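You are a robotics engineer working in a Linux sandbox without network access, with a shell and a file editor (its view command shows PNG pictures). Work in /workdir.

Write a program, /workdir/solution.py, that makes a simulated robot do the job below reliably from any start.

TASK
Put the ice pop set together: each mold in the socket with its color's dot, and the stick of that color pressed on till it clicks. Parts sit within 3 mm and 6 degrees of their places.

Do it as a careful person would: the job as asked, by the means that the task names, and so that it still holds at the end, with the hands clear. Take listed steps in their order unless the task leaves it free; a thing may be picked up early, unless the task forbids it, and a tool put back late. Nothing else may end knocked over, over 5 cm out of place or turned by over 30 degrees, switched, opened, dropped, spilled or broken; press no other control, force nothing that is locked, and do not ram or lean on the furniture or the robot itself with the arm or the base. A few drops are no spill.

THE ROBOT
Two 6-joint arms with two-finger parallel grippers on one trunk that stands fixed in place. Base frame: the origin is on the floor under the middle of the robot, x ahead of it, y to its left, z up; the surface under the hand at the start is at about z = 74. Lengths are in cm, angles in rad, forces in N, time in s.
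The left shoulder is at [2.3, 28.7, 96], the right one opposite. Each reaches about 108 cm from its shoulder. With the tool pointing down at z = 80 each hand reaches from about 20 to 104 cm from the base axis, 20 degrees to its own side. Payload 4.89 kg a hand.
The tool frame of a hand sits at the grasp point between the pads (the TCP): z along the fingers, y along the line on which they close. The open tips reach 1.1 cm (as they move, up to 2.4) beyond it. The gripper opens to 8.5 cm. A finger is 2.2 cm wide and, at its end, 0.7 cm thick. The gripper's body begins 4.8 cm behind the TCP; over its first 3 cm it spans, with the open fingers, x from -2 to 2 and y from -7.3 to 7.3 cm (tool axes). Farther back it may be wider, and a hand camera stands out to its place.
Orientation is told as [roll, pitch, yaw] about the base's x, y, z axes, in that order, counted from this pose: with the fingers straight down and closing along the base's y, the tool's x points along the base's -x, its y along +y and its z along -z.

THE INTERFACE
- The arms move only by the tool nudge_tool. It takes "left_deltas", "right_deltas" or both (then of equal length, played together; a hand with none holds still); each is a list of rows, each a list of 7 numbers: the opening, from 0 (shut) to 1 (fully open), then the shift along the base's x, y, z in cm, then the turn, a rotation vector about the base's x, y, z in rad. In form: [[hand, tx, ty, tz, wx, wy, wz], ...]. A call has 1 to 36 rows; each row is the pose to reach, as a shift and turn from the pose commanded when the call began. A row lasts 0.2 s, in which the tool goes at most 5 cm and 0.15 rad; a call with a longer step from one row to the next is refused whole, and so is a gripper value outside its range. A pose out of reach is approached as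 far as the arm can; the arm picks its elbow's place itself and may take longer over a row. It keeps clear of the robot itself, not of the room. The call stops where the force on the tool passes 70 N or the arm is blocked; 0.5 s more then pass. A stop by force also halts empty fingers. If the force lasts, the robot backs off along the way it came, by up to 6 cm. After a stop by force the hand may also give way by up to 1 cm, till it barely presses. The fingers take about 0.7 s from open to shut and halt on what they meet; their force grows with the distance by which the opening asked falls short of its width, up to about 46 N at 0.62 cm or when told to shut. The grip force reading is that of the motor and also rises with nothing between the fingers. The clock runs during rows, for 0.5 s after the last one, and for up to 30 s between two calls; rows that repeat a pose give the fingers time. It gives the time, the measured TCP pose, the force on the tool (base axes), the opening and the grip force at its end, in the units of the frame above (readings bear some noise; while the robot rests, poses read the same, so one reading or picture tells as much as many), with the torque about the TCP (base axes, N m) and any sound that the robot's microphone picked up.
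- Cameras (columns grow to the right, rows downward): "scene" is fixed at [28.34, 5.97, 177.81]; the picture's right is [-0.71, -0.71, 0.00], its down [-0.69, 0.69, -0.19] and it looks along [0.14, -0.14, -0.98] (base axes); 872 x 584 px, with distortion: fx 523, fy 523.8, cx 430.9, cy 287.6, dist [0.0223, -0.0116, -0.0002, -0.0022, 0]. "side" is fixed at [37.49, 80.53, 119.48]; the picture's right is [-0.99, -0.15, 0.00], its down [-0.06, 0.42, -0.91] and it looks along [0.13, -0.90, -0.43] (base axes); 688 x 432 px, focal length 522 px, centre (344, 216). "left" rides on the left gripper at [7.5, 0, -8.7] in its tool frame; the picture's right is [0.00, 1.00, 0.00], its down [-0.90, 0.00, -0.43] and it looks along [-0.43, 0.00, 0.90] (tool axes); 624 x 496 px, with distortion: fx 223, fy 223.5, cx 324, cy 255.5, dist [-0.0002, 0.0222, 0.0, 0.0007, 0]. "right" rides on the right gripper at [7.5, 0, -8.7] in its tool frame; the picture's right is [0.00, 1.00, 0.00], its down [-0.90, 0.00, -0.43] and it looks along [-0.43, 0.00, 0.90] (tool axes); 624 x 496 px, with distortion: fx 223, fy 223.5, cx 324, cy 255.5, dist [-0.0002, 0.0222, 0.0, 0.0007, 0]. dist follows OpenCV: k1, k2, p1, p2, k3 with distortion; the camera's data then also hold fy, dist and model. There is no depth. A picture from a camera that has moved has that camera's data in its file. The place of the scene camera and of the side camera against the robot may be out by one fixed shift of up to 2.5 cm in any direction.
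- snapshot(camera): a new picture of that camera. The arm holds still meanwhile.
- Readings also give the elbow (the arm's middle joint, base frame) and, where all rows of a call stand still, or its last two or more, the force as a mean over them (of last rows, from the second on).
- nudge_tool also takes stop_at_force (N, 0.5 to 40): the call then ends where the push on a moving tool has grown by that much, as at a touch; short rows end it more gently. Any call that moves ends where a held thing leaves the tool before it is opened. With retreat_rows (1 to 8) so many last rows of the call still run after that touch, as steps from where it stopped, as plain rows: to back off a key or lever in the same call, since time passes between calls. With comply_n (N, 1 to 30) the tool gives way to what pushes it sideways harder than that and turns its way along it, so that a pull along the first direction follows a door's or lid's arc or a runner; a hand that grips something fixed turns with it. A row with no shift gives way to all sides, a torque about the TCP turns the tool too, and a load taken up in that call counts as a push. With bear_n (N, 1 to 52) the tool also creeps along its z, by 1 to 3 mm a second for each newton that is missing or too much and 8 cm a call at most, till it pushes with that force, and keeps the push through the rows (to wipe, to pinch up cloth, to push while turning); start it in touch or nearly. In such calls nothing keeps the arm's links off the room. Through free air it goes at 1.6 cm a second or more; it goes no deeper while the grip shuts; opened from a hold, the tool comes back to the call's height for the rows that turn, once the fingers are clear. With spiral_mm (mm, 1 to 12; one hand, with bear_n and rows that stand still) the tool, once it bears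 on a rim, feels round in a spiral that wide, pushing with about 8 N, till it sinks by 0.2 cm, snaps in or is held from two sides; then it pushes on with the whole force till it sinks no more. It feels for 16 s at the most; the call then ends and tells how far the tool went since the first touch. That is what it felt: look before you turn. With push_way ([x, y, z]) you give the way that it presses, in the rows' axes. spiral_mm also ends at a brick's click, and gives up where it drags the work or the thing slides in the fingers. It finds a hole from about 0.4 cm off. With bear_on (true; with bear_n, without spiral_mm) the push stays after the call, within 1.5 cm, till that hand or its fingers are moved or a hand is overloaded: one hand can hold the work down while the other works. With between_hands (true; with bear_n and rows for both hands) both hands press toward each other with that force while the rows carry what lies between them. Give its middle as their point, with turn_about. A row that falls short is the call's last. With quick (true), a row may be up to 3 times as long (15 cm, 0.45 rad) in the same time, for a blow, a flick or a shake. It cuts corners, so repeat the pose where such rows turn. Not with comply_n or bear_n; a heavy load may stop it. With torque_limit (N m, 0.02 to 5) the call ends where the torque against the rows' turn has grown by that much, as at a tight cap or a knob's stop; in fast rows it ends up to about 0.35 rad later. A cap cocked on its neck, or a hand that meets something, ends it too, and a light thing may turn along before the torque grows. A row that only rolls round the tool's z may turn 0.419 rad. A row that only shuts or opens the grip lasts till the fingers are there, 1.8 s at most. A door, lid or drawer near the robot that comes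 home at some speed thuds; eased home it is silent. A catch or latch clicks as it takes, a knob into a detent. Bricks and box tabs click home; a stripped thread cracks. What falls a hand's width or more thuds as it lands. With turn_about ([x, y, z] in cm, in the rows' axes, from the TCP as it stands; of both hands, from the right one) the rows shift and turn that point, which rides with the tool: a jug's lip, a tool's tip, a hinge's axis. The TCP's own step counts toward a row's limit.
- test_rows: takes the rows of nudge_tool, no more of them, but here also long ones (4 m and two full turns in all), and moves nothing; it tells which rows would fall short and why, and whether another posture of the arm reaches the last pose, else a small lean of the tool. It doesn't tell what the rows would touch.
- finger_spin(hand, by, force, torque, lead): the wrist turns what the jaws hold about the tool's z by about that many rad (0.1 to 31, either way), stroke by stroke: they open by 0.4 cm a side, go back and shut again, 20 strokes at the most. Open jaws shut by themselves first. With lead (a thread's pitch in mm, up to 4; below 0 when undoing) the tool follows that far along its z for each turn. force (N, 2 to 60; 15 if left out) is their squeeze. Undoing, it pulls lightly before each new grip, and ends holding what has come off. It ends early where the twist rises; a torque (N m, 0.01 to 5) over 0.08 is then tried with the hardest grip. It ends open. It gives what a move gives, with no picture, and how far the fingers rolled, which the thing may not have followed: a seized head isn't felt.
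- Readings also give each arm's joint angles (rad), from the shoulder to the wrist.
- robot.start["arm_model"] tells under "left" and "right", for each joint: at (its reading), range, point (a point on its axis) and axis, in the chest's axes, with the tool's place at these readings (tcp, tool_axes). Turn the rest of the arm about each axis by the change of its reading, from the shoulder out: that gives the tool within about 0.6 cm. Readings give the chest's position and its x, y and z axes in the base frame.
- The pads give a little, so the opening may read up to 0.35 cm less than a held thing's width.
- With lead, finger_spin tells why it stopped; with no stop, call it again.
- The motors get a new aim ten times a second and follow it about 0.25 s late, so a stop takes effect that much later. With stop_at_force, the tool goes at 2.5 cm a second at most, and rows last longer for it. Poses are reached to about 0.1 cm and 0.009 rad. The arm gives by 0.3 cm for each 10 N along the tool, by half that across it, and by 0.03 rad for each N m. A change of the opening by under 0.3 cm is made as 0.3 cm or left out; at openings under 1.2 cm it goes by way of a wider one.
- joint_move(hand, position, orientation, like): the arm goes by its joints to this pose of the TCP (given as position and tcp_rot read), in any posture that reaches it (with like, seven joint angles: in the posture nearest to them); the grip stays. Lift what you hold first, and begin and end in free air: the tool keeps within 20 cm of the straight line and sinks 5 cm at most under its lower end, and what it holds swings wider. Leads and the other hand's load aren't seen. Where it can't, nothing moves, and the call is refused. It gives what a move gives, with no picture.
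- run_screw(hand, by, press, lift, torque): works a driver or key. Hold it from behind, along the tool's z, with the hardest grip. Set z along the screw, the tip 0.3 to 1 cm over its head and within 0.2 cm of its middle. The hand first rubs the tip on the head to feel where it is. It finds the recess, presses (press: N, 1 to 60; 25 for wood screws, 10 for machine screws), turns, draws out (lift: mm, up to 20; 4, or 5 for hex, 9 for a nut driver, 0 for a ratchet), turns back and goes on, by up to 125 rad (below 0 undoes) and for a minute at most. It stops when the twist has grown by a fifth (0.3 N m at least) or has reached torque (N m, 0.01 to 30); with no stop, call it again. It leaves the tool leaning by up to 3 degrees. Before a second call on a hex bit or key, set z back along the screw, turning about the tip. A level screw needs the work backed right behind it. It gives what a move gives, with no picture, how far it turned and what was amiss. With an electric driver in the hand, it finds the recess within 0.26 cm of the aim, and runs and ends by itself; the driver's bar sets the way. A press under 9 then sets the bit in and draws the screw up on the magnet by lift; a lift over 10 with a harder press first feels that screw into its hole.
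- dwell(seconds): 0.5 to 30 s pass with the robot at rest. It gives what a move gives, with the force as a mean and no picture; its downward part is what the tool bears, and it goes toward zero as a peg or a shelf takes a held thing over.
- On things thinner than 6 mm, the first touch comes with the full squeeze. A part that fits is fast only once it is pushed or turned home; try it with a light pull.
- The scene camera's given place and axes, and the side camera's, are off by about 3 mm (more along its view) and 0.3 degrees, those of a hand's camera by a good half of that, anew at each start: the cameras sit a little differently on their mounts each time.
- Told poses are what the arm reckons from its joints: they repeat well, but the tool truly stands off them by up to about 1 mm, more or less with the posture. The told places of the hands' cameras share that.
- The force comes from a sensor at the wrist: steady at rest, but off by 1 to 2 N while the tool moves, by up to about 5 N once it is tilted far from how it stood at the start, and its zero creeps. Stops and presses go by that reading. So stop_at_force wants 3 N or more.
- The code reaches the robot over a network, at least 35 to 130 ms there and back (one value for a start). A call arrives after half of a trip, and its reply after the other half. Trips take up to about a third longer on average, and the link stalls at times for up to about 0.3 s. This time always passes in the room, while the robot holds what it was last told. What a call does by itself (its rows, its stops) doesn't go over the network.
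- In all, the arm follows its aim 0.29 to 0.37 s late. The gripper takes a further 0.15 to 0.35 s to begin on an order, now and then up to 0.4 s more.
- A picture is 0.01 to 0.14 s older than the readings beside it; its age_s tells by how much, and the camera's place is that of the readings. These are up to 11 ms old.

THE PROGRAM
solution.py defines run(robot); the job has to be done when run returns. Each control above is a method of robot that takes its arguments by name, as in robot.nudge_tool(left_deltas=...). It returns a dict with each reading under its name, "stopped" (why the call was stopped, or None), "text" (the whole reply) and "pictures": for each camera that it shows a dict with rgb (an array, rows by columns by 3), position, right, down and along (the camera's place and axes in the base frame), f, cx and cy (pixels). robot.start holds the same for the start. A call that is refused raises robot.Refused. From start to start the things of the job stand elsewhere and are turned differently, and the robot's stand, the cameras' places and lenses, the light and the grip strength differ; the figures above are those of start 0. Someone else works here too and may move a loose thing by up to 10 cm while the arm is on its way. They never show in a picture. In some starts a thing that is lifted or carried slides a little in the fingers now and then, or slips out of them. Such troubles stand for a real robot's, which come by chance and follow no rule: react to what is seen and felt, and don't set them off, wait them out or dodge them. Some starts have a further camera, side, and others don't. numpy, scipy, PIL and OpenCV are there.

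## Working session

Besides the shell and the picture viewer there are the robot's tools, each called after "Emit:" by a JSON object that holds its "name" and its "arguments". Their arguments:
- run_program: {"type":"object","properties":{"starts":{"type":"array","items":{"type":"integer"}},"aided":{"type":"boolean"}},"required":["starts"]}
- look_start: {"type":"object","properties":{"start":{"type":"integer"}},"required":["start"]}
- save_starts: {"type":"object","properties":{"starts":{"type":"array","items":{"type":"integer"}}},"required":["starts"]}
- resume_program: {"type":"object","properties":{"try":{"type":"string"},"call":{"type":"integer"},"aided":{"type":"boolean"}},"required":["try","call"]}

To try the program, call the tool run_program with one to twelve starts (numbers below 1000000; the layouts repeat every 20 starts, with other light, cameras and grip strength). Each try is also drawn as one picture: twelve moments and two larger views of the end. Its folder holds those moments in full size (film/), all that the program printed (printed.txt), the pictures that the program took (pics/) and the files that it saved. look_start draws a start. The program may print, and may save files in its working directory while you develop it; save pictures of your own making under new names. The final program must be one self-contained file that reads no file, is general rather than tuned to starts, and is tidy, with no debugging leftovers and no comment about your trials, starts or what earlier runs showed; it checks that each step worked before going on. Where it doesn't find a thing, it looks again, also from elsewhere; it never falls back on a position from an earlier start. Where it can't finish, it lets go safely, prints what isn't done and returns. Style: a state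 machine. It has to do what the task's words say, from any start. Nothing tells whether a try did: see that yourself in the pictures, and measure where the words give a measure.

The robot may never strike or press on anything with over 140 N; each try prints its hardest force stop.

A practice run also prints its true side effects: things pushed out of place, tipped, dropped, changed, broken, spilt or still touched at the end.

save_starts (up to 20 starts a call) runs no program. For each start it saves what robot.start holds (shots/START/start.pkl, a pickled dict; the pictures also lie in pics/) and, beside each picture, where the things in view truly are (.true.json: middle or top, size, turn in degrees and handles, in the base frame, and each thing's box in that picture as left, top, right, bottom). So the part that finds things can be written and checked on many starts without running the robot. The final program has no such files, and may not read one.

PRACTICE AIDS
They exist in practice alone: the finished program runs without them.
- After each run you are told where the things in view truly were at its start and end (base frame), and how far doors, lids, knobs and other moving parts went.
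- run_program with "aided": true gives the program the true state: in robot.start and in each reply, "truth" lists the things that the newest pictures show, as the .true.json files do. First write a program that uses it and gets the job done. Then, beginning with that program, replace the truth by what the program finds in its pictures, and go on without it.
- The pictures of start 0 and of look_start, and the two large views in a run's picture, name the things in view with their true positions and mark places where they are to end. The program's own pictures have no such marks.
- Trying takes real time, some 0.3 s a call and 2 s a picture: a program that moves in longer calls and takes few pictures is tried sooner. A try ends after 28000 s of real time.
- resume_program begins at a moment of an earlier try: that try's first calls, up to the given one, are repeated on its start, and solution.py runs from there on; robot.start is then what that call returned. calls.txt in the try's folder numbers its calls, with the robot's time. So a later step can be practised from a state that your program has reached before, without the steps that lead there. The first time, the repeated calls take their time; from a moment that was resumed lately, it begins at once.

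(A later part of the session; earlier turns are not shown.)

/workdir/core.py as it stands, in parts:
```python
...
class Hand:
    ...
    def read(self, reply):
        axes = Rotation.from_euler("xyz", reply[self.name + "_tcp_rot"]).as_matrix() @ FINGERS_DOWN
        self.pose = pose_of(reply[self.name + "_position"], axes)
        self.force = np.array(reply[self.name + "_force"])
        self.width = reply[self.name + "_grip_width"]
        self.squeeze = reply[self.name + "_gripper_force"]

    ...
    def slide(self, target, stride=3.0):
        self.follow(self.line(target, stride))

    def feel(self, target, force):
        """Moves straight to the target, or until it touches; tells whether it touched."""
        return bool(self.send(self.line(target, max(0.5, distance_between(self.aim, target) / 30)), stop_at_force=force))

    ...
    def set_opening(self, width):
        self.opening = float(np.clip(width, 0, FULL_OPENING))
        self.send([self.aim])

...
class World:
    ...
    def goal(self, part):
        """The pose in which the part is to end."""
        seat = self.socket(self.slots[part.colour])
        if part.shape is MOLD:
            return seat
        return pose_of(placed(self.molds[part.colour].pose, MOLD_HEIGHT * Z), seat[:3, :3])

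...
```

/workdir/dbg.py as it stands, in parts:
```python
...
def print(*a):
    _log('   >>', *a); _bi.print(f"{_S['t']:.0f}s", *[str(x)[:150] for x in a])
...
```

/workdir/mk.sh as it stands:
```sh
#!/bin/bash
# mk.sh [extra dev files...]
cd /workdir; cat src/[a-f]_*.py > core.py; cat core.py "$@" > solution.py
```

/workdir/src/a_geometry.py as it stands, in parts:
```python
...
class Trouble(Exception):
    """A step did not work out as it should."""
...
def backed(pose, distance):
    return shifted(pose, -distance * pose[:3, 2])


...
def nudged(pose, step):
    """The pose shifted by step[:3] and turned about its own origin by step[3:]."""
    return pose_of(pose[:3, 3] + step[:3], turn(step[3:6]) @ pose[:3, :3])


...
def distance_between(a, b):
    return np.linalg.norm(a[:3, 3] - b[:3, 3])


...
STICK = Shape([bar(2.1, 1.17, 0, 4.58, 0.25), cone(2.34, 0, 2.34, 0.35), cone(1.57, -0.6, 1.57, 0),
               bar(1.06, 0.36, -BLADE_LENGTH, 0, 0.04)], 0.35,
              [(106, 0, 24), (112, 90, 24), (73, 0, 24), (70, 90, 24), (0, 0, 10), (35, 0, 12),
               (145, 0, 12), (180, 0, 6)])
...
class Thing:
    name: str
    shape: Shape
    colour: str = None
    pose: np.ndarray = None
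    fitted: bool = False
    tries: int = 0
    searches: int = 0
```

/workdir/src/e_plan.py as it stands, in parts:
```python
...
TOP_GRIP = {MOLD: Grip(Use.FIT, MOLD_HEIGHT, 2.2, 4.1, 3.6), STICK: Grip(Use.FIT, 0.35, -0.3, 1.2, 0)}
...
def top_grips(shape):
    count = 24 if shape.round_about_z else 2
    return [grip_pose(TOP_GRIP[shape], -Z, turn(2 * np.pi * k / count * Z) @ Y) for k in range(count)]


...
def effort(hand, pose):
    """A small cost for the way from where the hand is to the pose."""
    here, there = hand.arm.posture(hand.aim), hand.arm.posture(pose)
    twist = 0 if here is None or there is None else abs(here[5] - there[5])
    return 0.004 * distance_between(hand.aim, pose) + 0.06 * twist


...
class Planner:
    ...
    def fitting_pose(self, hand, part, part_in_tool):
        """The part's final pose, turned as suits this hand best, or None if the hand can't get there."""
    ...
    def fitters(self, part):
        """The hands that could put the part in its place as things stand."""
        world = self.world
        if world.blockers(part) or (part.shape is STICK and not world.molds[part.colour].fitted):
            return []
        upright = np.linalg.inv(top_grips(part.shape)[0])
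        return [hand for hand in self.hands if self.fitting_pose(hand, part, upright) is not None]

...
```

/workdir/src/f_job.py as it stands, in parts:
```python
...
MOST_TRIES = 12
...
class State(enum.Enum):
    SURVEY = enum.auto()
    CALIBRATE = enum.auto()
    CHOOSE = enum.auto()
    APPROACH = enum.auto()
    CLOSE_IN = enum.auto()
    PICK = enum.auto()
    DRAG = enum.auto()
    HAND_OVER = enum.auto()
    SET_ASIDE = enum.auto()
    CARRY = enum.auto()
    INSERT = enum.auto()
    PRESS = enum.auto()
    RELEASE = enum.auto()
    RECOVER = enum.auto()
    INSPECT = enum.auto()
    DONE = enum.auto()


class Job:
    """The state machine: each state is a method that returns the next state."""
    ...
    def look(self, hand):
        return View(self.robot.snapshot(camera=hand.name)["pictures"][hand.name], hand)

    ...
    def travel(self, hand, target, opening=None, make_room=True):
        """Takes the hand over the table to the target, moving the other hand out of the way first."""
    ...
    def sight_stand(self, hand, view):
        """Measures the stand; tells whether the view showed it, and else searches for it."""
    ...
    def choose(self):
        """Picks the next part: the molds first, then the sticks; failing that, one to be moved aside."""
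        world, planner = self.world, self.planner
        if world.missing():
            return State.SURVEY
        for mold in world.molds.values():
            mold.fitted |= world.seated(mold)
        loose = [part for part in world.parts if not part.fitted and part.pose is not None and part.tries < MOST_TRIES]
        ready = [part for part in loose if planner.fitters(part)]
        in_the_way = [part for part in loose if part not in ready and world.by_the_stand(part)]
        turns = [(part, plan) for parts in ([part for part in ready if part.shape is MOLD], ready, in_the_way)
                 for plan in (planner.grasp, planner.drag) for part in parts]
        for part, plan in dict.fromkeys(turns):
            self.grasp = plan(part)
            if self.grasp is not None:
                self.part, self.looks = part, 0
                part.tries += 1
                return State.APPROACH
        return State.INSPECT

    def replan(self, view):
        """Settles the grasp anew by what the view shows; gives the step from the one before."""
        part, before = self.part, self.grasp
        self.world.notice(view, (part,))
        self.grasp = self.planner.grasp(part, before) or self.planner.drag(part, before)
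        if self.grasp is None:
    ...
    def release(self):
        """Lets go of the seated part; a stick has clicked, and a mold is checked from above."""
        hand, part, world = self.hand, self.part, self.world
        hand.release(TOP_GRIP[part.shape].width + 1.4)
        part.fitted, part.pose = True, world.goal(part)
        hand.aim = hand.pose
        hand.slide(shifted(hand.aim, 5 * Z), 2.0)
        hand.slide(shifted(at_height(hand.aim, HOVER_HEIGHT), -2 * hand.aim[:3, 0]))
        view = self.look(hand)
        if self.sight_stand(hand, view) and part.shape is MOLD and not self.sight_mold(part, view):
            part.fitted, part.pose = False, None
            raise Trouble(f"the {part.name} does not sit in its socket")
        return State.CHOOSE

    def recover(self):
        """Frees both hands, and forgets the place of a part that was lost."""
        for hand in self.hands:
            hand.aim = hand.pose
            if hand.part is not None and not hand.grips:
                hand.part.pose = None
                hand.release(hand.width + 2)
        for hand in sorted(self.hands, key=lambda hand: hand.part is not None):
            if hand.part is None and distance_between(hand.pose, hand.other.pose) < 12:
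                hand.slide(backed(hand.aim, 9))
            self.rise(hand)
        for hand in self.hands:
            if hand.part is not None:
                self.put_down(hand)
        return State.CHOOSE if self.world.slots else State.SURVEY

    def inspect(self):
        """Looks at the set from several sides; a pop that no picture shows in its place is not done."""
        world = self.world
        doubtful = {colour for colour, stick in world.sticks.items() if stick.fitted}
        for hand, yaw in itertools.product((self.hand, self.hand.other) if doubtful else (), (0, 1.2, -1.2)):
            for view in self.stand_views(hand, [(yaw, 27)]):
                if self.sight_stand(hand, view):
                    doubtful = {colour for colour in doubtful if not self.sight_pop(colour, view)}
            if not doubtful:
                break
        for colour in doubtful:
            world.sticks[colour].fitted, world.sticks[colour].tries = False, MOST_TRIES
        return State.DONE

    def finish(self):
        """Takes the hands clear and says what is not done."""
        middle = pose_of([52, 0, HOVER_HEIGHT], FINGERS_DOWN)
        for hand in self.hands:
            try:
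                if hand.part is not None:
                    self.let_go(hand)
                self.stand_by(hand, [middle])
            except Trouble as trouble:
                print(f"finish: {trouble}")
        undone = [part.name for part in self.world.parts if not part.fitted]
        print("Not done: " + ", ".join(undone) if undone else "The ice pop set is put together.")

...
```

```bash
cd /workdir && python - <<'EOF'
def sub(f,a,b,n=1):
    s=open(f).read(); assert s.count(a)==n,(f,a,s.count(a)); open(f,'w').write(s.replace(a,b))
P='src/e_plan.py'; J='src/f_job.py'; A='src/a_geometry.py'
sub(A,"    fitted: bool = False\n","    fitted: bool = False\n    jostled: bool = False\n")
sub(J,"    RECOVER = enum.auto()\n","    RECOVER = enum.auto()\n    SQUARE = enum.auto()\n")
sub(J,'''                return State.APPROACH
        return State.INSPECT
''','''                return State.APPROACH
        for stick in world.sticks.values():
            if stick.jostled and stick.tries < MOST_TRIES and planner.fitters(stick):
                self.part = stick
                stick.tries += 1
                return State.SQUARE
        return State.INSPECT
''')
sub(J,'''        """Frees both hands, and forgets the place of a part that was lost."""
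''','''        """Frees both hands. A lost part has to be found again, and it may have hit the pops."""
''')
sub(J,'''                hand.release(hand.width + 2)
        for hand in sorted(''','''                hand.release(hand.width + 2)
                for stick in self.world.sticks.values():
                    stick.jostled = stick.fitted
        for hand in sorted(''')
sub(J,"        part.fitted, part.pose = True, world.goal(part)\n","        part.fitted, part.jostled, part.pose = True, False, world.goal(part)\n")
sub(J,'''    def inspect(self):
''','''    def square(self):
        """Turns a pop back in line by its handle, until the pads lie on the handle's flat faces."""
        stick, grip, handle = self.part, TOP_GRIP[STICK], top_grips(STICK)[0]
        hand = self.hand = min(self.planner.fitters(stick), key=lambda hand: effort(hand, stick.pose @ handle))
        handle = np.linalg.inv(stick.pose) @ self.planner.fitting_pose(hand, stick, np.linalg.inv(handle)) @ handle
        self.travel(hand, backed(stick.pose @ handle, 10), grip.width + 2)
        if not self.sight_stand(hand, self.look(hand)):
            return State.CHOOSE
        tool = stick.pose @ handle
        hand.slide(backed(tool, 5))
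        if hand.feel(tool, 7) and distance_between(hand.pose, tool) > 0.5:
            raise Trouble(f"the {hand.name} hand touched something on its way to the {stick.name}")
        twisted = max((nudged(tool, np.r_[np.zeros(5), angle]) for angle in (1.3, -1.3)), key=hand.arm.margin)
        for _ in range(3):
            hand.set_opening(0)
            if abs(hand.width - grip.width) < 0.12:
                return State.RELEASE
            hand.slide(twisted)
            hand.set_opening(grip.width + 2)
            hand.slide(tool)
        raise Trouble(f"the {stick.name} can't be set straight")

    def inspect(self):
''')
sub(J,'''        undone = [part.name for part in self.world.parts if not part.fitted]
''','''        undone = [part.name + " (may be askew)" * part.jostled for part in self.world.parts
                  if part.jostled or not part.fitted]
''')
EOF
cat > stress_square.py <<'EOF'

# ======== development only: leave each pop turned, to practise squaring ========
_turns = {'red': 12, 'green': -40, 'yellow': 62, 'blue': 90}
_release0 = Job.release
def _release(self):
    a = _turns.pop(self.part.colour, None) if self.part.shape is STICK else None
    if a is not None:
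        h = self.hand; h.aim = h.pose
        h.slide(max((nudged(h.aim, np.r_[np.zeros(5), s * np.radians(a)]) for s in (1, -1)), key=h.arm.margin))
    r = _release0(self)
    if a is not None: self.part.jostled = True
    return r
Job.release = _release
EOF
./mk.sh dbg.py stress_square.py && python -c "import solution"
```

```text
(no output)
```

Emit:
{"name": "run_program", "arguments": {"starts": [3,15], "aided": true}}

```text
start 3: the program ran to its end; ended at 487 s after 331 calls; force stops 0; side effects: none; picture: runs/018_start3/film.png
truly, at the start (base frame, cm): ice pop stand middle [55.6, 8.4, 75.8], turned 19.0 degrees; red ice pop mold middle [67.7, 29.5, 78.2], turned -162.0 degrees; yellow ice pop mold middle [78.4, 21.1, 78.2], turned 43.0 degrees; green ice pop mold middle [51.9, 28.0, 78.2], turned 52.0 degrees; blue ice pop mold middle [54.2, 35.6, 78.2], turned -37.0 degrees; yellow ice pop stick middle [53.7, -29.2, 76.6], turned -95.0 degrees; green ice pop stick middle [54.4, -8.1, 76.6], turned 70.0 degrees; red ice pop stick middle [76.2, 6.5, 76.6], turned 162.0 degrees; blue ice pop stick middle [77.0, -26.7, 76.6], turned 40.0 degrees; drying block middle [68.0, -19.0, 77.0], turned -90.0 degrees; ice pop leaflet middle [94.2, 16.8, 87.3], turned -90.0 degrees
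truly, at the end (base frame, cm): ice pop stand middle [55.5, 8.0, 75.8], turned 19.0 degrees; red ice pop mold middle [52.3, 7.7, 79.0], turned 43.0 degrees; yellow ice pop mold middle [64.0, 11.9, 79.0], turned 21.0 degrees; green ice pop mold middle [46.5, 5.7, 79.0], turned -151.0 degrees; blue ice pop mold middle [58.2, 9.8, 79.0], turned -56.0 degrees; yellow ice pop stick middle [64.0, 11.9, 82.6], turned 20.0 degrees; green ice pop stick middle [46.5, 5.7, 82.6], turned -161.0 degrees; red ice pop stick middle [52.3, 7.7, 82.6], turned -161.0 degrees; blue ice pop stick middle [58.2, 9.8, 82.6], turned -161.0 degrees; drying block middle [68.0, -19.0, 77.0], turned -90.0 degrees
210s pick: the green stick slipped out of the right hand
487s The ice pop set is put together.
487s end 487.3 calls 331 cpu 24.937608811

start 15: the program ran to its end; ended at 513 s after 337 calls; force stops 0; side effects: none; picture: runs/018_start15/film.png
truly, at the start (base frame, cm): ice pop stand middle [40.7, 14.1, 75.8], turned 163.0 degrees; red ice pop mold middle [51.1, 26.3, 78.2], turned -5.0 degrees; yellow ice pop mold middle [68.2, 22.2, 78.2], turned -48.0 degrees; green ice pop mold middle [67.8, 33.3, 78.2], turned -123.0 degrees; blue ice pop mold middle [62.4, 11.6, 78.2], turned 80.0 degrees; yellow ice pop stick middle [59.1, -42.3, 76.6], turned -138.0 degrees; green ice pop stick middle [43.0, -18.7, 76.6], turned -120.0 degrees; red ice pop stick middle [67.6, -2.1, 76.6], turned -95.0 degrees; blue ice pop stick middle [46.5, -0.5, 76.6], turned -9.0 degrees; drying block middle [58.0, -19.0, 77.0], turned -90.0 degrees
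truly, at the end (base frame, cm): ice pop stand middle [40.7, 14.1, 75.8], turned 163.0 degrees; red ice pop mold middle [43.3, 12.4, 79.0], turned -8.0 degrees; yellow ice pop mold middle [31.6, 15.9, 79.0], turned -61.0 degrees; green ice pop mold middle [49.3, 10.7, 79.0], turned -152.0 degrees; blue ice pop mold middle [37.5, 14.2, 79.0], turned 80.0 degrees; yellow ice pop stick middle [31.6, 15.9, 82.6], turned 164.0 degrees; green ice pop stick middle [49.3, 10.7, 82.6], turned 163.0 degrees; red ice pop stick middle [43.3, 12.4, 82.6], turned 164.0 degrees; blue ice pop stick middle [37.5, 14.2, 82.6], turned 163.0 degrees; drying block middle [58.0, -19.0, 77.0], turned -90.0 degrees; ice pop leaflet middle [88.5, 9.6, 87.3], turned -88.0 degrees
513s The ice pop set is put together.
513s end 512.9 calls 337 cpu 25.975566598
```

```bash
cd /workdir && grep -n "square" runs/018_start3/log.txt runs/018_start15/log.txt | cut -c1-200; python - <<'EOF'
import json,lzma,base64,numpy as np
calls=json.loads(lzma.decompress(base64.b64decode(open('runs/018_start3/rec.txt').read())))
last=None
for i,(n,kw,r) in enumerate(calls):
    for t in r.get('truth',[]):
        if 'stand' in t['name']:
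            c=np.array(t['centre'])
            if last is not None and np.abs(c-last).max()>0.05: print(i,n,c,r['left_force'],r['right_force'])
            last=c
EOF
```

```text
runs/018_start3/log.txt:100:[402s #270-275 cpu 0.1] square left w 1.2 F [ 1.1 -0.5  0. ] red stick: [52.07  7.67 82.6 ] tilt 0 err [-0.13 -0.03  0.  ] 0.0
runs/018_start3/log.txt:103:[434s #279-293 cpu 0.2] square right w 1.2 F [0.6 0.4 0.3] green stick: [46.46  5.81 82.6 ] tilt 0 err [ 0.06  0.11 -0.  ] 0.0
runs/018_start3/log.txt:106:[460s #297-310 cpu 0.1] square right w 1.2 F [1.  1.  0.2] yellow stick: [64.14 12.08 82.59] tilt 0 err [ 0.14  0.08 -0.01] 0.0
runs/018_start3/log.txt:109:[478s #314-323 cpu 0.1] square right w 1.2 F [0.1 1.4 0.2] blue stick: [58.22  9.85 82.6 ] tilt 0 err [ 0.02  0.05 -0.  ] 0.0
runs/018_start15/log.txt:106:[444s #287-293 cpu 0.1] square right w 1.18 F [-0.7 -1.1 -0.7] red stick: [43.5  12.37 82.59] tilt 0 err [ 0.1  -0.03 -0.01] 0.0
runs/018_start15/log.txt:109:[455s #297-302 cpu 0.1] square right w 1.18 F [-1.  -1.4 -0.1] green stick: [49.5  10.67 82.6 ] tilt 0 err [-0.2   0.07 -0.1 ] -3.0
runs/018_start15/log.txt:112:[480s #306-316 cpu 0.2] square right w 1.18 F [-1.4 -0.6  0.4] yellow stick: [31.63 15.94 82.6 ] tilt 0 err [0.03 0.04 0.  ] 0.0
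runs/018_start15/log.txt:115:[500s #320-329 cpu 0.1] square right w 1.18 F [ 0.  -0.8 -0.2] blue stick: [37.43 14.24 82.6 ] tilt 0 err [-0.07  0.04 -0.  ] 0.0
187 nudge_tool [55.5  8.4 75.8] [2.3, 0.4, -0.8] [1.1, 0.7, 0.7]
188 nudge_tool [55.5  8.2 75.8] [0.7, 1.1, -0.7] [1.1, 0.7, 0.6]
262 nudge_tool [55.4  8.1 75.8] [2.0, 1.0, -0.9] [0.1, 1.0, -0.2]
303 nudge_tool [55.5  8.  75.8] [0.7, -0.3, -0.5] [-0.4, 1.8, 0.7]
```

```bash
cd /workdir && ./mk.sh dbg.py && python -c "import solution" && rm -rf src_v2 && cp -r src src_v2
```

```text
(no output)
```

Emit:
{"name": "run_program", "arguments": {"starts": [110,111,112,113,114,115,116,117,118,119]}}

```text
start 110: the program ran to its end; ended at 387 s after 274 calls; force stops 0; side effects: none; picture: runs/019_start110/film.png
truly, at the start (base frame, cm): ice pop stand middle [53.7, 22.6, 75.8], turned 168.0 degrees; red ice pop mold middle [76.4, 6.3, 78.2], turned 126.0 degrees; yellow ice pop mold middle [56.1, 37.5, 78.2], turned -103.0 degrees; green ice pop mold middle [79.5, 54.9, 78.2], turned -54.0 degrees; blue ice pop mold middle [62.3, 47.5, 78.2], turned -48.0 degrees; yellow ice pop stick middle [68.0, 6.4, 76.6], turned -85.0 degrees; green ice pop stick middle [78.0, -25.7, 76.6], turned -170.0 degrees; red ice pop stick middle [41.2, 0.7, 76.6], turned 151.0 degrees; blue ice pop stick middle [71.5, -10.1, 76.6], turned -156.0 degrees; drying block middle [63.0, -14.0, 77.0], turned -90.0 degrees; ice pop leaflet middle [92.4, 6.3, 87.3], turned -94.0 degrees
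truly, at the end (base frame, cm): ice pop stand middle [53.7, 22.6, 75.8], turned 168.0 degrees; red ice pop mold middle [56.6, 21.1, 79.0], turned 23.0 degrees; yellow ice pop mold middle [44.3, 23.7, 79.0], turned -128.0 degrees; green ice pop mold middle [62.7, 19.9, 79.0], turned -97.0 degrees; blue ice pop mold middle [50.4, 22.5, 79.0], turned -73.0 degrees; yellow ice pop stick middle [44.3, 23.7, 82.6], turned -12.0 degrees; green ice pop stick middle [62.7, 19.9, 82.6], turned 169.0 degrees; red ice pop stick middle [56.6, 21.1, 82.6], turned 168.0 degrees; blue ice pop stick middle [50.4, 22.5, 82.6], turned 169.0 degrees; drying block middle [63.0, -14.0, 77.0], turned -90.0 degrees
158s hand_over: the red stick slipped out of the left hand
387s The ice pop set is put together.
387s end 386.8 calls 274 cpu 26.078110095

start 111: the program ran to its end; ended at 392 s after 256 calls; force stops 0; side effects: none; picture: runs/019_start111/film.png
truly, at the start (base frame, cm): ice pop stand middle [71.4, 0.9, 75.8], turned -107.0 degrees; red ice pop mold middle [75.0, 28.5, 78.2], turned -177.0 degrees; yellow ice pop mold middle [66.3, 23.1, 78.2], turned -164.0 degrees; green ice pop mold middle [53.6, 17.2, 78.2], turned -120.0 degrees; blue ice pop mold middle [61.9, 30.9, 78.2], turned -34.0 degrees; yellow ice pop stick middle [74.9, -48.8, 76.6], turned -18.0 degrees; green ice pop stick middle [53.9, -7.1, 76.6], turned 54.0 degrees; red ice pop stick middle [41.4, -27.0, 76.6], turned 89.0 degrees; blue ice pop stick middle [81.7, -38.0, 76.6], turned -91.0 degrees; drying block middle [63.0, -34.0, 77.0], turned -90.0 degrees; ice pop leaflet middle [92.4, 1.6, 87.3], turned -85.0 degrees
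truly, at the end (base frame, cm): ice pop stand middle [71.5, 1.0, 75.8], turned -107.0 degrees; red ice pop mold middle [73.2, 3.8, 79.0], turned -92.0 degrees; yellow ice pop mold middle [69.4, -8.2, 79.0], turned 12.0 degrees; green ice pop mold middle [75.0, 9.7, 79.0], turned -121.0 degrees; blue ice pop mold middle [71.4, -2.1, 79.0], turned -80.0 degrees; yellow ice pop stick middle [69.4, -8.2, 82.6], turned 73.0 degrees; green ice pop stick middle [75.0, 9.7, 82.6], turned -107.0 degrees; red ice pop stick middle [73.2, 3.8, 82.6], turned -107.0 degrees; blue ice pop stick middle [71.4, -2.1, 82.6], turned 73.0 degrees; drying block middle [63.0, -34.0, 77.0], turned -90.0 degrees; ice pop leaflet middle [92.4, 1.6, 87.3], turned -85.0 degrees
392s The ice pop set is put together.
392s end 392.1 calls 256 cpu 18.906800036

start 112: the program ran to its end; ended at 352 s after 250 calls; force stops 0; side effects: none; picture: runs/019_start112/film.png
truly, at the start (base frame, cm): ice pop stand middle [70.1, -4.1, 75.8], turned -1.0 degrees; red ice pop mold middle [56.2, 13.9, 78.2], turned -79.0 degrees; yellow ice pop mold middle [77.0, 37.6, 78.2], turned 146.0 degrees; green ice pop mold middle [59.6, 27.2, 78.2], turned 96.0 degrees; blue ice pop mold middle [69.0, 16.4, 78.2], turned -170.0 degrees; yellow ice pop stick middle [55.4, -26.2, 76.5], turned 102.0 degrees; green ice pop stick middle [85.6, -14.8, 76.4], turned 114.0 degrees; red ice pop stick middle [68.7, -21.5, 79.9], turned -11.0 degrees; blue ice pop stick middle [85.2, -26.2, 76.6], turned 95.0 degrees; drying block middle [69.7, -33.7, 77.0], turned -89.0 degrees
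truly, at the end (base frame, cm): ice pop stand middle [70.2, -4.1, 75.8], turned -1.0 degrees; red ice pop mold middle [67.2, -3.3, 79.0], turned -64.0 degrees; yellow ice pop mold middle [79.5, -3.5, 79.0], turned 112.0 degrees; green ice pop mold middle [60.9, -3.3, 79.0], turned 76.0 degrees; blue ice pop mold middle [73.4, -3.4, 79.0], turned 178.0 degrees; yellow ice pop stick middle [79.5, -3.5, 82.6], turned 179.0 degrees; green ice pop stick middle [60.9, -3.3, 82.6], turned 180.0 degrees; red ice pop stick middle [67.2, -3.3, 82.6], turned 0.0 degrees; blue ice pop stick middle [73.4, -3.4, 82.6], turned 179.0 degrees; drying block middle [69.7, -33.7, 77.0], turned -89.0 degrees
352s The ice pop set is put together.
352s end 352.1 calls 250 cpu 22.130484647

start 113: the program ran to its end; ended at 380 s after 248 calls; force stops 0; side effects: none; picture: runs/019_start113/film.png
truly, at the start (base frame, cm): ice pop stand middle [35.4, -4.8, 75.8], turned -97.0 degrees; red ice pop mold middle [49.6, 11.9, 78.2], turned 33.0 degrees; yellow ice pop mold middle [79.8, 37.1, 78.2], turned -7.0 degrees; green ice pop mold middle [38.3, 37.0, 78.2], turned 37.0 degrees; blue ice pop mold middle [59.2, 33.8, 78.2], turned 113.0 degrees; yellow ice pop stick middle [61.3, 18.2, 76.6], turned 174.0 degrees; green ice pop stick middle [67.4, -13.1, 76.6], turned 78.0 degrees; red ice pop stick middle [60.7, 8.0, 76.6], turned 72.0 degrees; blue ice pop stick middle [42.1, -34.4, 76.6], turned 157.0 degrees; drying block middle [58.0, -14.0, 77.0], turned -90.0 degrees; ice pop leaflet middle [86.6, 9.1, 87.3], turned -97.0 degrees
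truly, at the end (base frame, cm): ice pop stand middle [35.4, -4.8, 75.8], turned -97.0 degrees; red ice pop mold middle [36.5, -1.7, 79.0], turned 149.0 degrees; yellow ice pop mold middle [35.1, -14.2, 79.0], turned -89.0 degrees; green ice pop mold middle [37.3, 4.4, 79.0], turned 68.0 degrees; blue ice pop mold middle [35.8, -8.1, 79.0], turned 61.0 degrees; yellow ice pop stick middle [35.1, -14.2, 82.6], turned 83.0 degrees; green ice pop stick middle [37.3, 4.4, 82.6], turned -97.0 degrees; red ice pop stick middle [36.5, -1.7, 82.6], turned -96.0 degrees; blue ice pop stick middle [35.8, -8.1, 82.6], turned 83.0 degrees; drying block middle [58.0, -14.0, 77.0], turned -90.0 degrees
380s The ice pop set is put together.
380s end 380.4 calls 248 cpu 18.865989025

start 114: the program ran to its end; ended at 347 s after 241 calls; force stops 0; side effects: none; picture: runs/019_start114/film.png
truly, at the start (base frame, cm): ice pop stand middle [39.0, -13.4, 75.8], turned 121.0 degrees; red ice pop mold middle [58.8, 23.8, 78.2], turned 138.0 degrees; yellow ice pop mold middle [57.5, 31.5, 78.2], turned -119.0 degrees; green ice pop mold middle [49.8, 10.3, 78.2], turned 179.0 degrees; blue ice pop mold middle [43.5, 7.3, 78.2], turned -23.0 degrees; yellow ice pop stick middle [61.5, -21.0, 79.8], turned -102.0 degrees; green ice pop stick middle [55.9, -4.3, 76.6], turned -135.0 degrees; red ice pop stick middle [67.3, -18.7, 76.6], turned -118.0 degrees; blue ice pop stick middle [69.0, -30.4, 76.6], turned -17.0 degrees; drying block middle [58.0, -29.0, 77.0], turned -90.0 degrees; ice pop leaflet middle [88.1, 6.3, 87.3], turned -79.0 degrees
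truly, at the end (base frame, cm): ice pop stand middle [39.0, -13.4, 75.8], turned 121.0 degrees; red ice pop mold middle [39.9, -16.6, 79.0], turned 75.0 degrees; yellow ice pop mold middle [33.4, -5.8, 79.0], turned -175.0 degrees; green ice pop mold middle [43.1, -21.9, 79.0], turned 151.0 degrees; blue ice pop mold middle [36.6, -11.2, 79.0], turned -50.0 degrees; yellow ice pop stick middle [33.4, -5.8, 82.6], turned -59.0 degrees; green ice pop stick middle [43.1, -21.9, 82.6], turned 121.0 degrees; red ice pop stick middle [39.9, -16.6, 82.6], turned 121.0 degrees; blue ice pop stick middle [36.6, -11.2, 82.6], turned 121.0 degrees; drying block middle [58.0, -29.0, 77.0], turned -90.0 degrees
347s The ice pop set is put together.
347s end 346.6 calls 241 cpu 20.650106668

start 115: the program ran to its end; ended at 386 s after 249 calls; force stops 0; side effects: none; picture: runs/019_start115/film.png
truly, at the start (base frame, cm): ice pop stand middle [40.7, 14.1, 75.8], turned 163.0 degrees; red ice pop mold middle [51.1, 26.3, 78.2], turned -5.0 degrees; yellow ice pop mold middle [68.2, 22.2, 78.2], turned -48.0 degrees; green ice pop mold middle [67.8, 33.3, 78.2], turned -123.0 degrees; blue ice pop mold middle [62.4, 11.6, 78.2], turned 80.0 degrees; yellow ice pop stick middle [59.1, -42.3, 76.6], turned -138.0 degrees; green ice pop stick middle [43.0, -18.7, 76.6], turned -120.0 degrees; red ice pop stick middle [67.6, -2.1, 76.6], turned -95.0 degrees; blue ice pop stick middle [46.5, -0.5, 76.6], turned -9.0 degrees; drying block middle [58.0, -19.0, 77.0], turned -90.0 degrees; ice pop leaflet middle [88.5, 9.6, 87.3], turned -88.0 degrees
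truly, at the end (base frame, cm): ice pop stand middle [40.6, 14.1, 75.8], turned 163.0 degrees; red ice pop mold middle [43.3, 12.4, 79.0], turned -7.0 degrees; yellow ice pop mold middle [31.6, 15.9, 79.0], turned -67.0 degrees; green ice pop mold middle [49.2, 10.7, 79.0], turned -146.0 degrees; blue ice pop mold middle [37.5, 14.2, 79.0], turned 73.0 degrees; yellow ice pop stick middle [31.6, 15.9, 82.6], turned 163.0 degrees; green ice pop stick middle [49.2, 10.7, 82.6], turned 163.0 degrees; red ice pop stick middle [43.3, 12.4, 82.6], turned 164.0 degrees; blue ice pop stick middle [37.5, 14.2, 82.6], turned 163.0 degrees; drying block middle [58.0, -19.0, 77.0], turned -90.0 degrees
386s The ice pop set is put together.
386s end 386.1 calls 249 cpu 21.204839172

start 116: the program ran to its end; ended at 524 s after 340 calls; force stops 0; side effects: none; picture: runs/019_start116/film.png
truly, at the start (base frame, cm): ice pop stand middle [40.4, 5.9, 75.8], turned -45.0 degrees; red ice pop mold middle [48.0, 39.3, 78.2], turned 137.0 degrees; yellow ice pop mold middle [62.1, 24.7, 78.2], turned -179.0 degrees; green ice pop mold middle [64.9, 34.4, 78.2], turned -107.0 degrees; blue ice pop mold middle [44.9, 28.3, 78.2], turned 15.0 degrees; yellow ice pop stick middle [60.7, 6.7, 76.6], turned 179.0 degrees; green ice pop stick middle [68.4, -13.9, 76.6], turned 152.0 degrees; red ice pop stick middle [61.5, -3.7, 76.6], turned 13.0 degrees; blue ice pop stick middle [53.0, -13.6, 76.6], turned 128.0 degrees; drying block middle [53.9, -27.4, 77.0], turned -78.0 degrees; ice pop leaflet middle [85.8, 14.2, 87.3], turned -82.0 degrees
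truly, at the end (base frame, cm): ice pop stand middle [40.3, 6.0, 75.8], turned -45.0 degrees; red ice pop mold middle [38.7, 8.8, 79.0], turned 78.0 degrees; yellow ice pop mold middle [47.5, -0.1, 79.0], turned 150.0 degrees; green ice pop mold middle [34.4, 13.2, 79.0], turned -143.0 degrees; blue ice pop mold middle [43.2, 4.3, 79.0], turned -90.0 degrees; yellow ice pop stick middle [47.5, -0.1, 82.6], turned 134.0 degrees; green ice pop stick middle [34.4, 13.2, 82.6], turned 135.0 degrees; red ice pop stick middle [38.7, 8.8, 82.6], turned -45.0 degrees; blue ice pop stick middle [43.2, 4.3, 82.6], turned 134.0 degrees; drying block middle [53.9, -27.4, 77.0], turned -78.0 degrees
133s pick: the blue mold slipped out of the left hand
419s pick: the blue stick slipped out of the right hand
524s The ice pop set is put together.
524s end 523.5 calls 340 cpu 35.070859822

start 117: the program ran to its end; ended at 385 s after 252 calls; force stops 0; side effects: none; picture: runs/019_start117/film.png
truly, at the start (base frame, cm): ice pop stand middle [48.2, 2.3, 75.8], turned -99.0 degrees; red ice pop mold middle [68.2, -9.7, 78.2], turned -169.0 degrees; yellow ice pop mold middle [66.2, 26.1, 78.2], turned -178.0 degrees; green ice pop mold middle [71.2, 10.7, 78.2], turned -148.0 degrees; blue ice pop mold middle [41.6, 21.8, 78.2], turned -33.0 degrees; yellow ice pop stick middle [70.7, -32.5, 76.6], turned -44.0 degrees; green ice pop stick middle [66.3, 1.0, 76.6], turned 39.0 degrees; red ice pop stick middle [46.8, -19.3, 76.6], turned 51.0 degrees; blue ice pop stick middle [47.8, -43.0, 76.6], turned -100.0 degrees; drying block middle [63.0, -30.9, 77.0], turned -89.0 degrees; ice pop leaflet middle [86.2, 13.1, 87.3], turned -92.0 degrees
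truly, at the end (base frame, cm): ice pop stand middle [48.2, 2.3, 75.8], turned -99.0 degrees; red ice pop mold middle [49.5, 5.4, 79.0], turned 170.0 degrees; yellow ice pop mold middle [47.6, -7.1, 79.0], turned -22.0 degrees; green ice pop mold middle [50.5, 11.5, 79.0], turned -53.0 degrees; blue ice pop mold middle [48.5, -1.0, 79.0], turned -55.0 degrees; yellow ice pop stick middle [47.6, -7.1, 82.6], turned 81.0 degrees; green ice pop stick middle [50.5, 11.5, 82.6], turned -99.0 degrees; red ice pop stick middle [49.5, 5.4, 82.6], turned -99.0 degrees; blue ice pop stick middle [48.5, -1.0, 82.6], turned 81.0 degrees; drying block middle [63.0, -30.9, 77.0], turned -89.0 degrees; ice pop leaflet middle [86.2, 13.1, 87.3], turned -92.0 degrees
385s The ice pop set is put together.
385s end 385.0 calls 252 cpu 20.004530422

start 118: the program ran to its end; ended at 383 s after 260 calls; force stops 0; side effects: none; picture: runs/019_start118/film.png
truly, at the start (base frame, cm): ice pop stand middle [47.1, 13.0, 75.8], turned -30.0 degrees; red ice pop mold middle [45.3, 26.9, 78.2], turned 89.0 degrees; yellow ice pop mold middle [49.1, 37.6, 78.2], turned 166.0 degrees; green ice pop mold middle [66.2, 2.4, 78.2], turned 169.0 degrees; blue ice pop mold middle [59.7, 33.5, 78.2], turned -132.0 degrees; yellow ice pop stick middle [50.3, -9.1, 76.6], turned -97.0 degrees; green ice pop stick middle [70.6, -15.1, 76.6], turned -43.0 degrees; red ice pop stick middle [50.3, -37.2, 76.6], turned 35.0 degrees; blue ice pop stick middle [33.4, -17.3, 76.6], turned 101.0 degrees; drying block middle [58.0, -24.0, 77.0], turned -90.0 degrees; ice pop leaflet middle [87.6, 9.2, 87.3], turned -90.0 degrees
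truly, at the end (base frame, cm): ice pop stand middle [47.1, 13.0, 75.8], turned -30.0 degrees; red ice pop mold middle [44.9, 15.2, 79.0], turned 78.0 degrees; yellow ice pop mold middle [55.6, 9.0, 79.0], turned 135.0 degrees; green ice pop mold middle [39.4, 18.3, 79.0], turned 167.0 degrees; blue ice pop mold middle [50.2, 12.2, 79.0], turned -164.0 degrees; yellow ice pop stick middle [55.6, 9.0, 82.6], turned 150.0 degrees; green ice pop stick middle [39.4, 18.3, 82.6], turned 150.0 degrees; red ice pop stick middle [44.9, 15.2, 82.6], turned 151.0 degrees; blue ice pop stick middle [50.2, 12.2, 82.6], turned 150.0 degrees; drying block middle [58.0, -24.0, 77.0], turned -90.0 degrees
382s The ice pop set is put together.
382s end 382.5 calls 260 cpu 19.742816055

start 119: the program ran to its end; ended at 415 s after 263 calls; force stops 0; side effects: none; picture: runs/019_start119/film.png
truly, at the start (base frame, cm): ice pop stand middle [65.3, 4.2, 75.8], turned -88.0 degrees; red ice pop mold middle [53.1, 0.8, 78.2], turned 108.0 degrees; yellow ice pop mold middle [43.4, 4.5, 78.2], turned 131.0 degrees; green ice pop mold middle [78.2, 11.9, 78.2], turned -130.0 degrees; blue ice pop mold middle [74.6, -0.5, 78.2], turned 4.0 degrees; yellow ice pop stick middle [80.7, -15.9, 76.6], turned -86.0 degrees; green ice pop stick middle [50.2, -14.5, 76.6], turned 149.0 degrees; red ice pop stick middle [56.7, -33.9, 76.6], turned -71.0 degrees; blue ice pop stick middle [88.8, -37.8, 76.6], turned -72.0 degrees; drying block middle [68.0, -29.0, 77.0], turned -90.0 degrees
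truly, at the end (base frame, cm): ice pop stand middle [65.3, 4.2, 75.8], turned -88.0 degrees; red ice pop mold middle [66.0, 7.4, 79.0], turned 79.0 degrees; yellow ice pop mold middle [66.4, -5.1, 79.0], turned -32.0 degrees; green ice pop mold middle [65.7, 13.7, 79.0], turned -25.0 degrees; blue ice pop mold middle [66.2, 1.3, 79.0], turned -5.0 degrees; yellow ice pop stick middle [66.4, -5.1, 82.6], turned 92.0 degrees; green ice pop stick middle [65.7, 13.7, 82.6], turned -88.0 degrees; red ice pop stick middle [66.0, 7.4, 82.6], turned -88.0 degrees; blue ice pop stick middle [66.2, 1.3, 82.6], turned 92.0 degrees; drying block middle [68.0, -29.0, 77.0], turned -90.0 degrees
415s The ice pop set is put together.
415s end 415.1 calls 263 cpu 27.121913663
```

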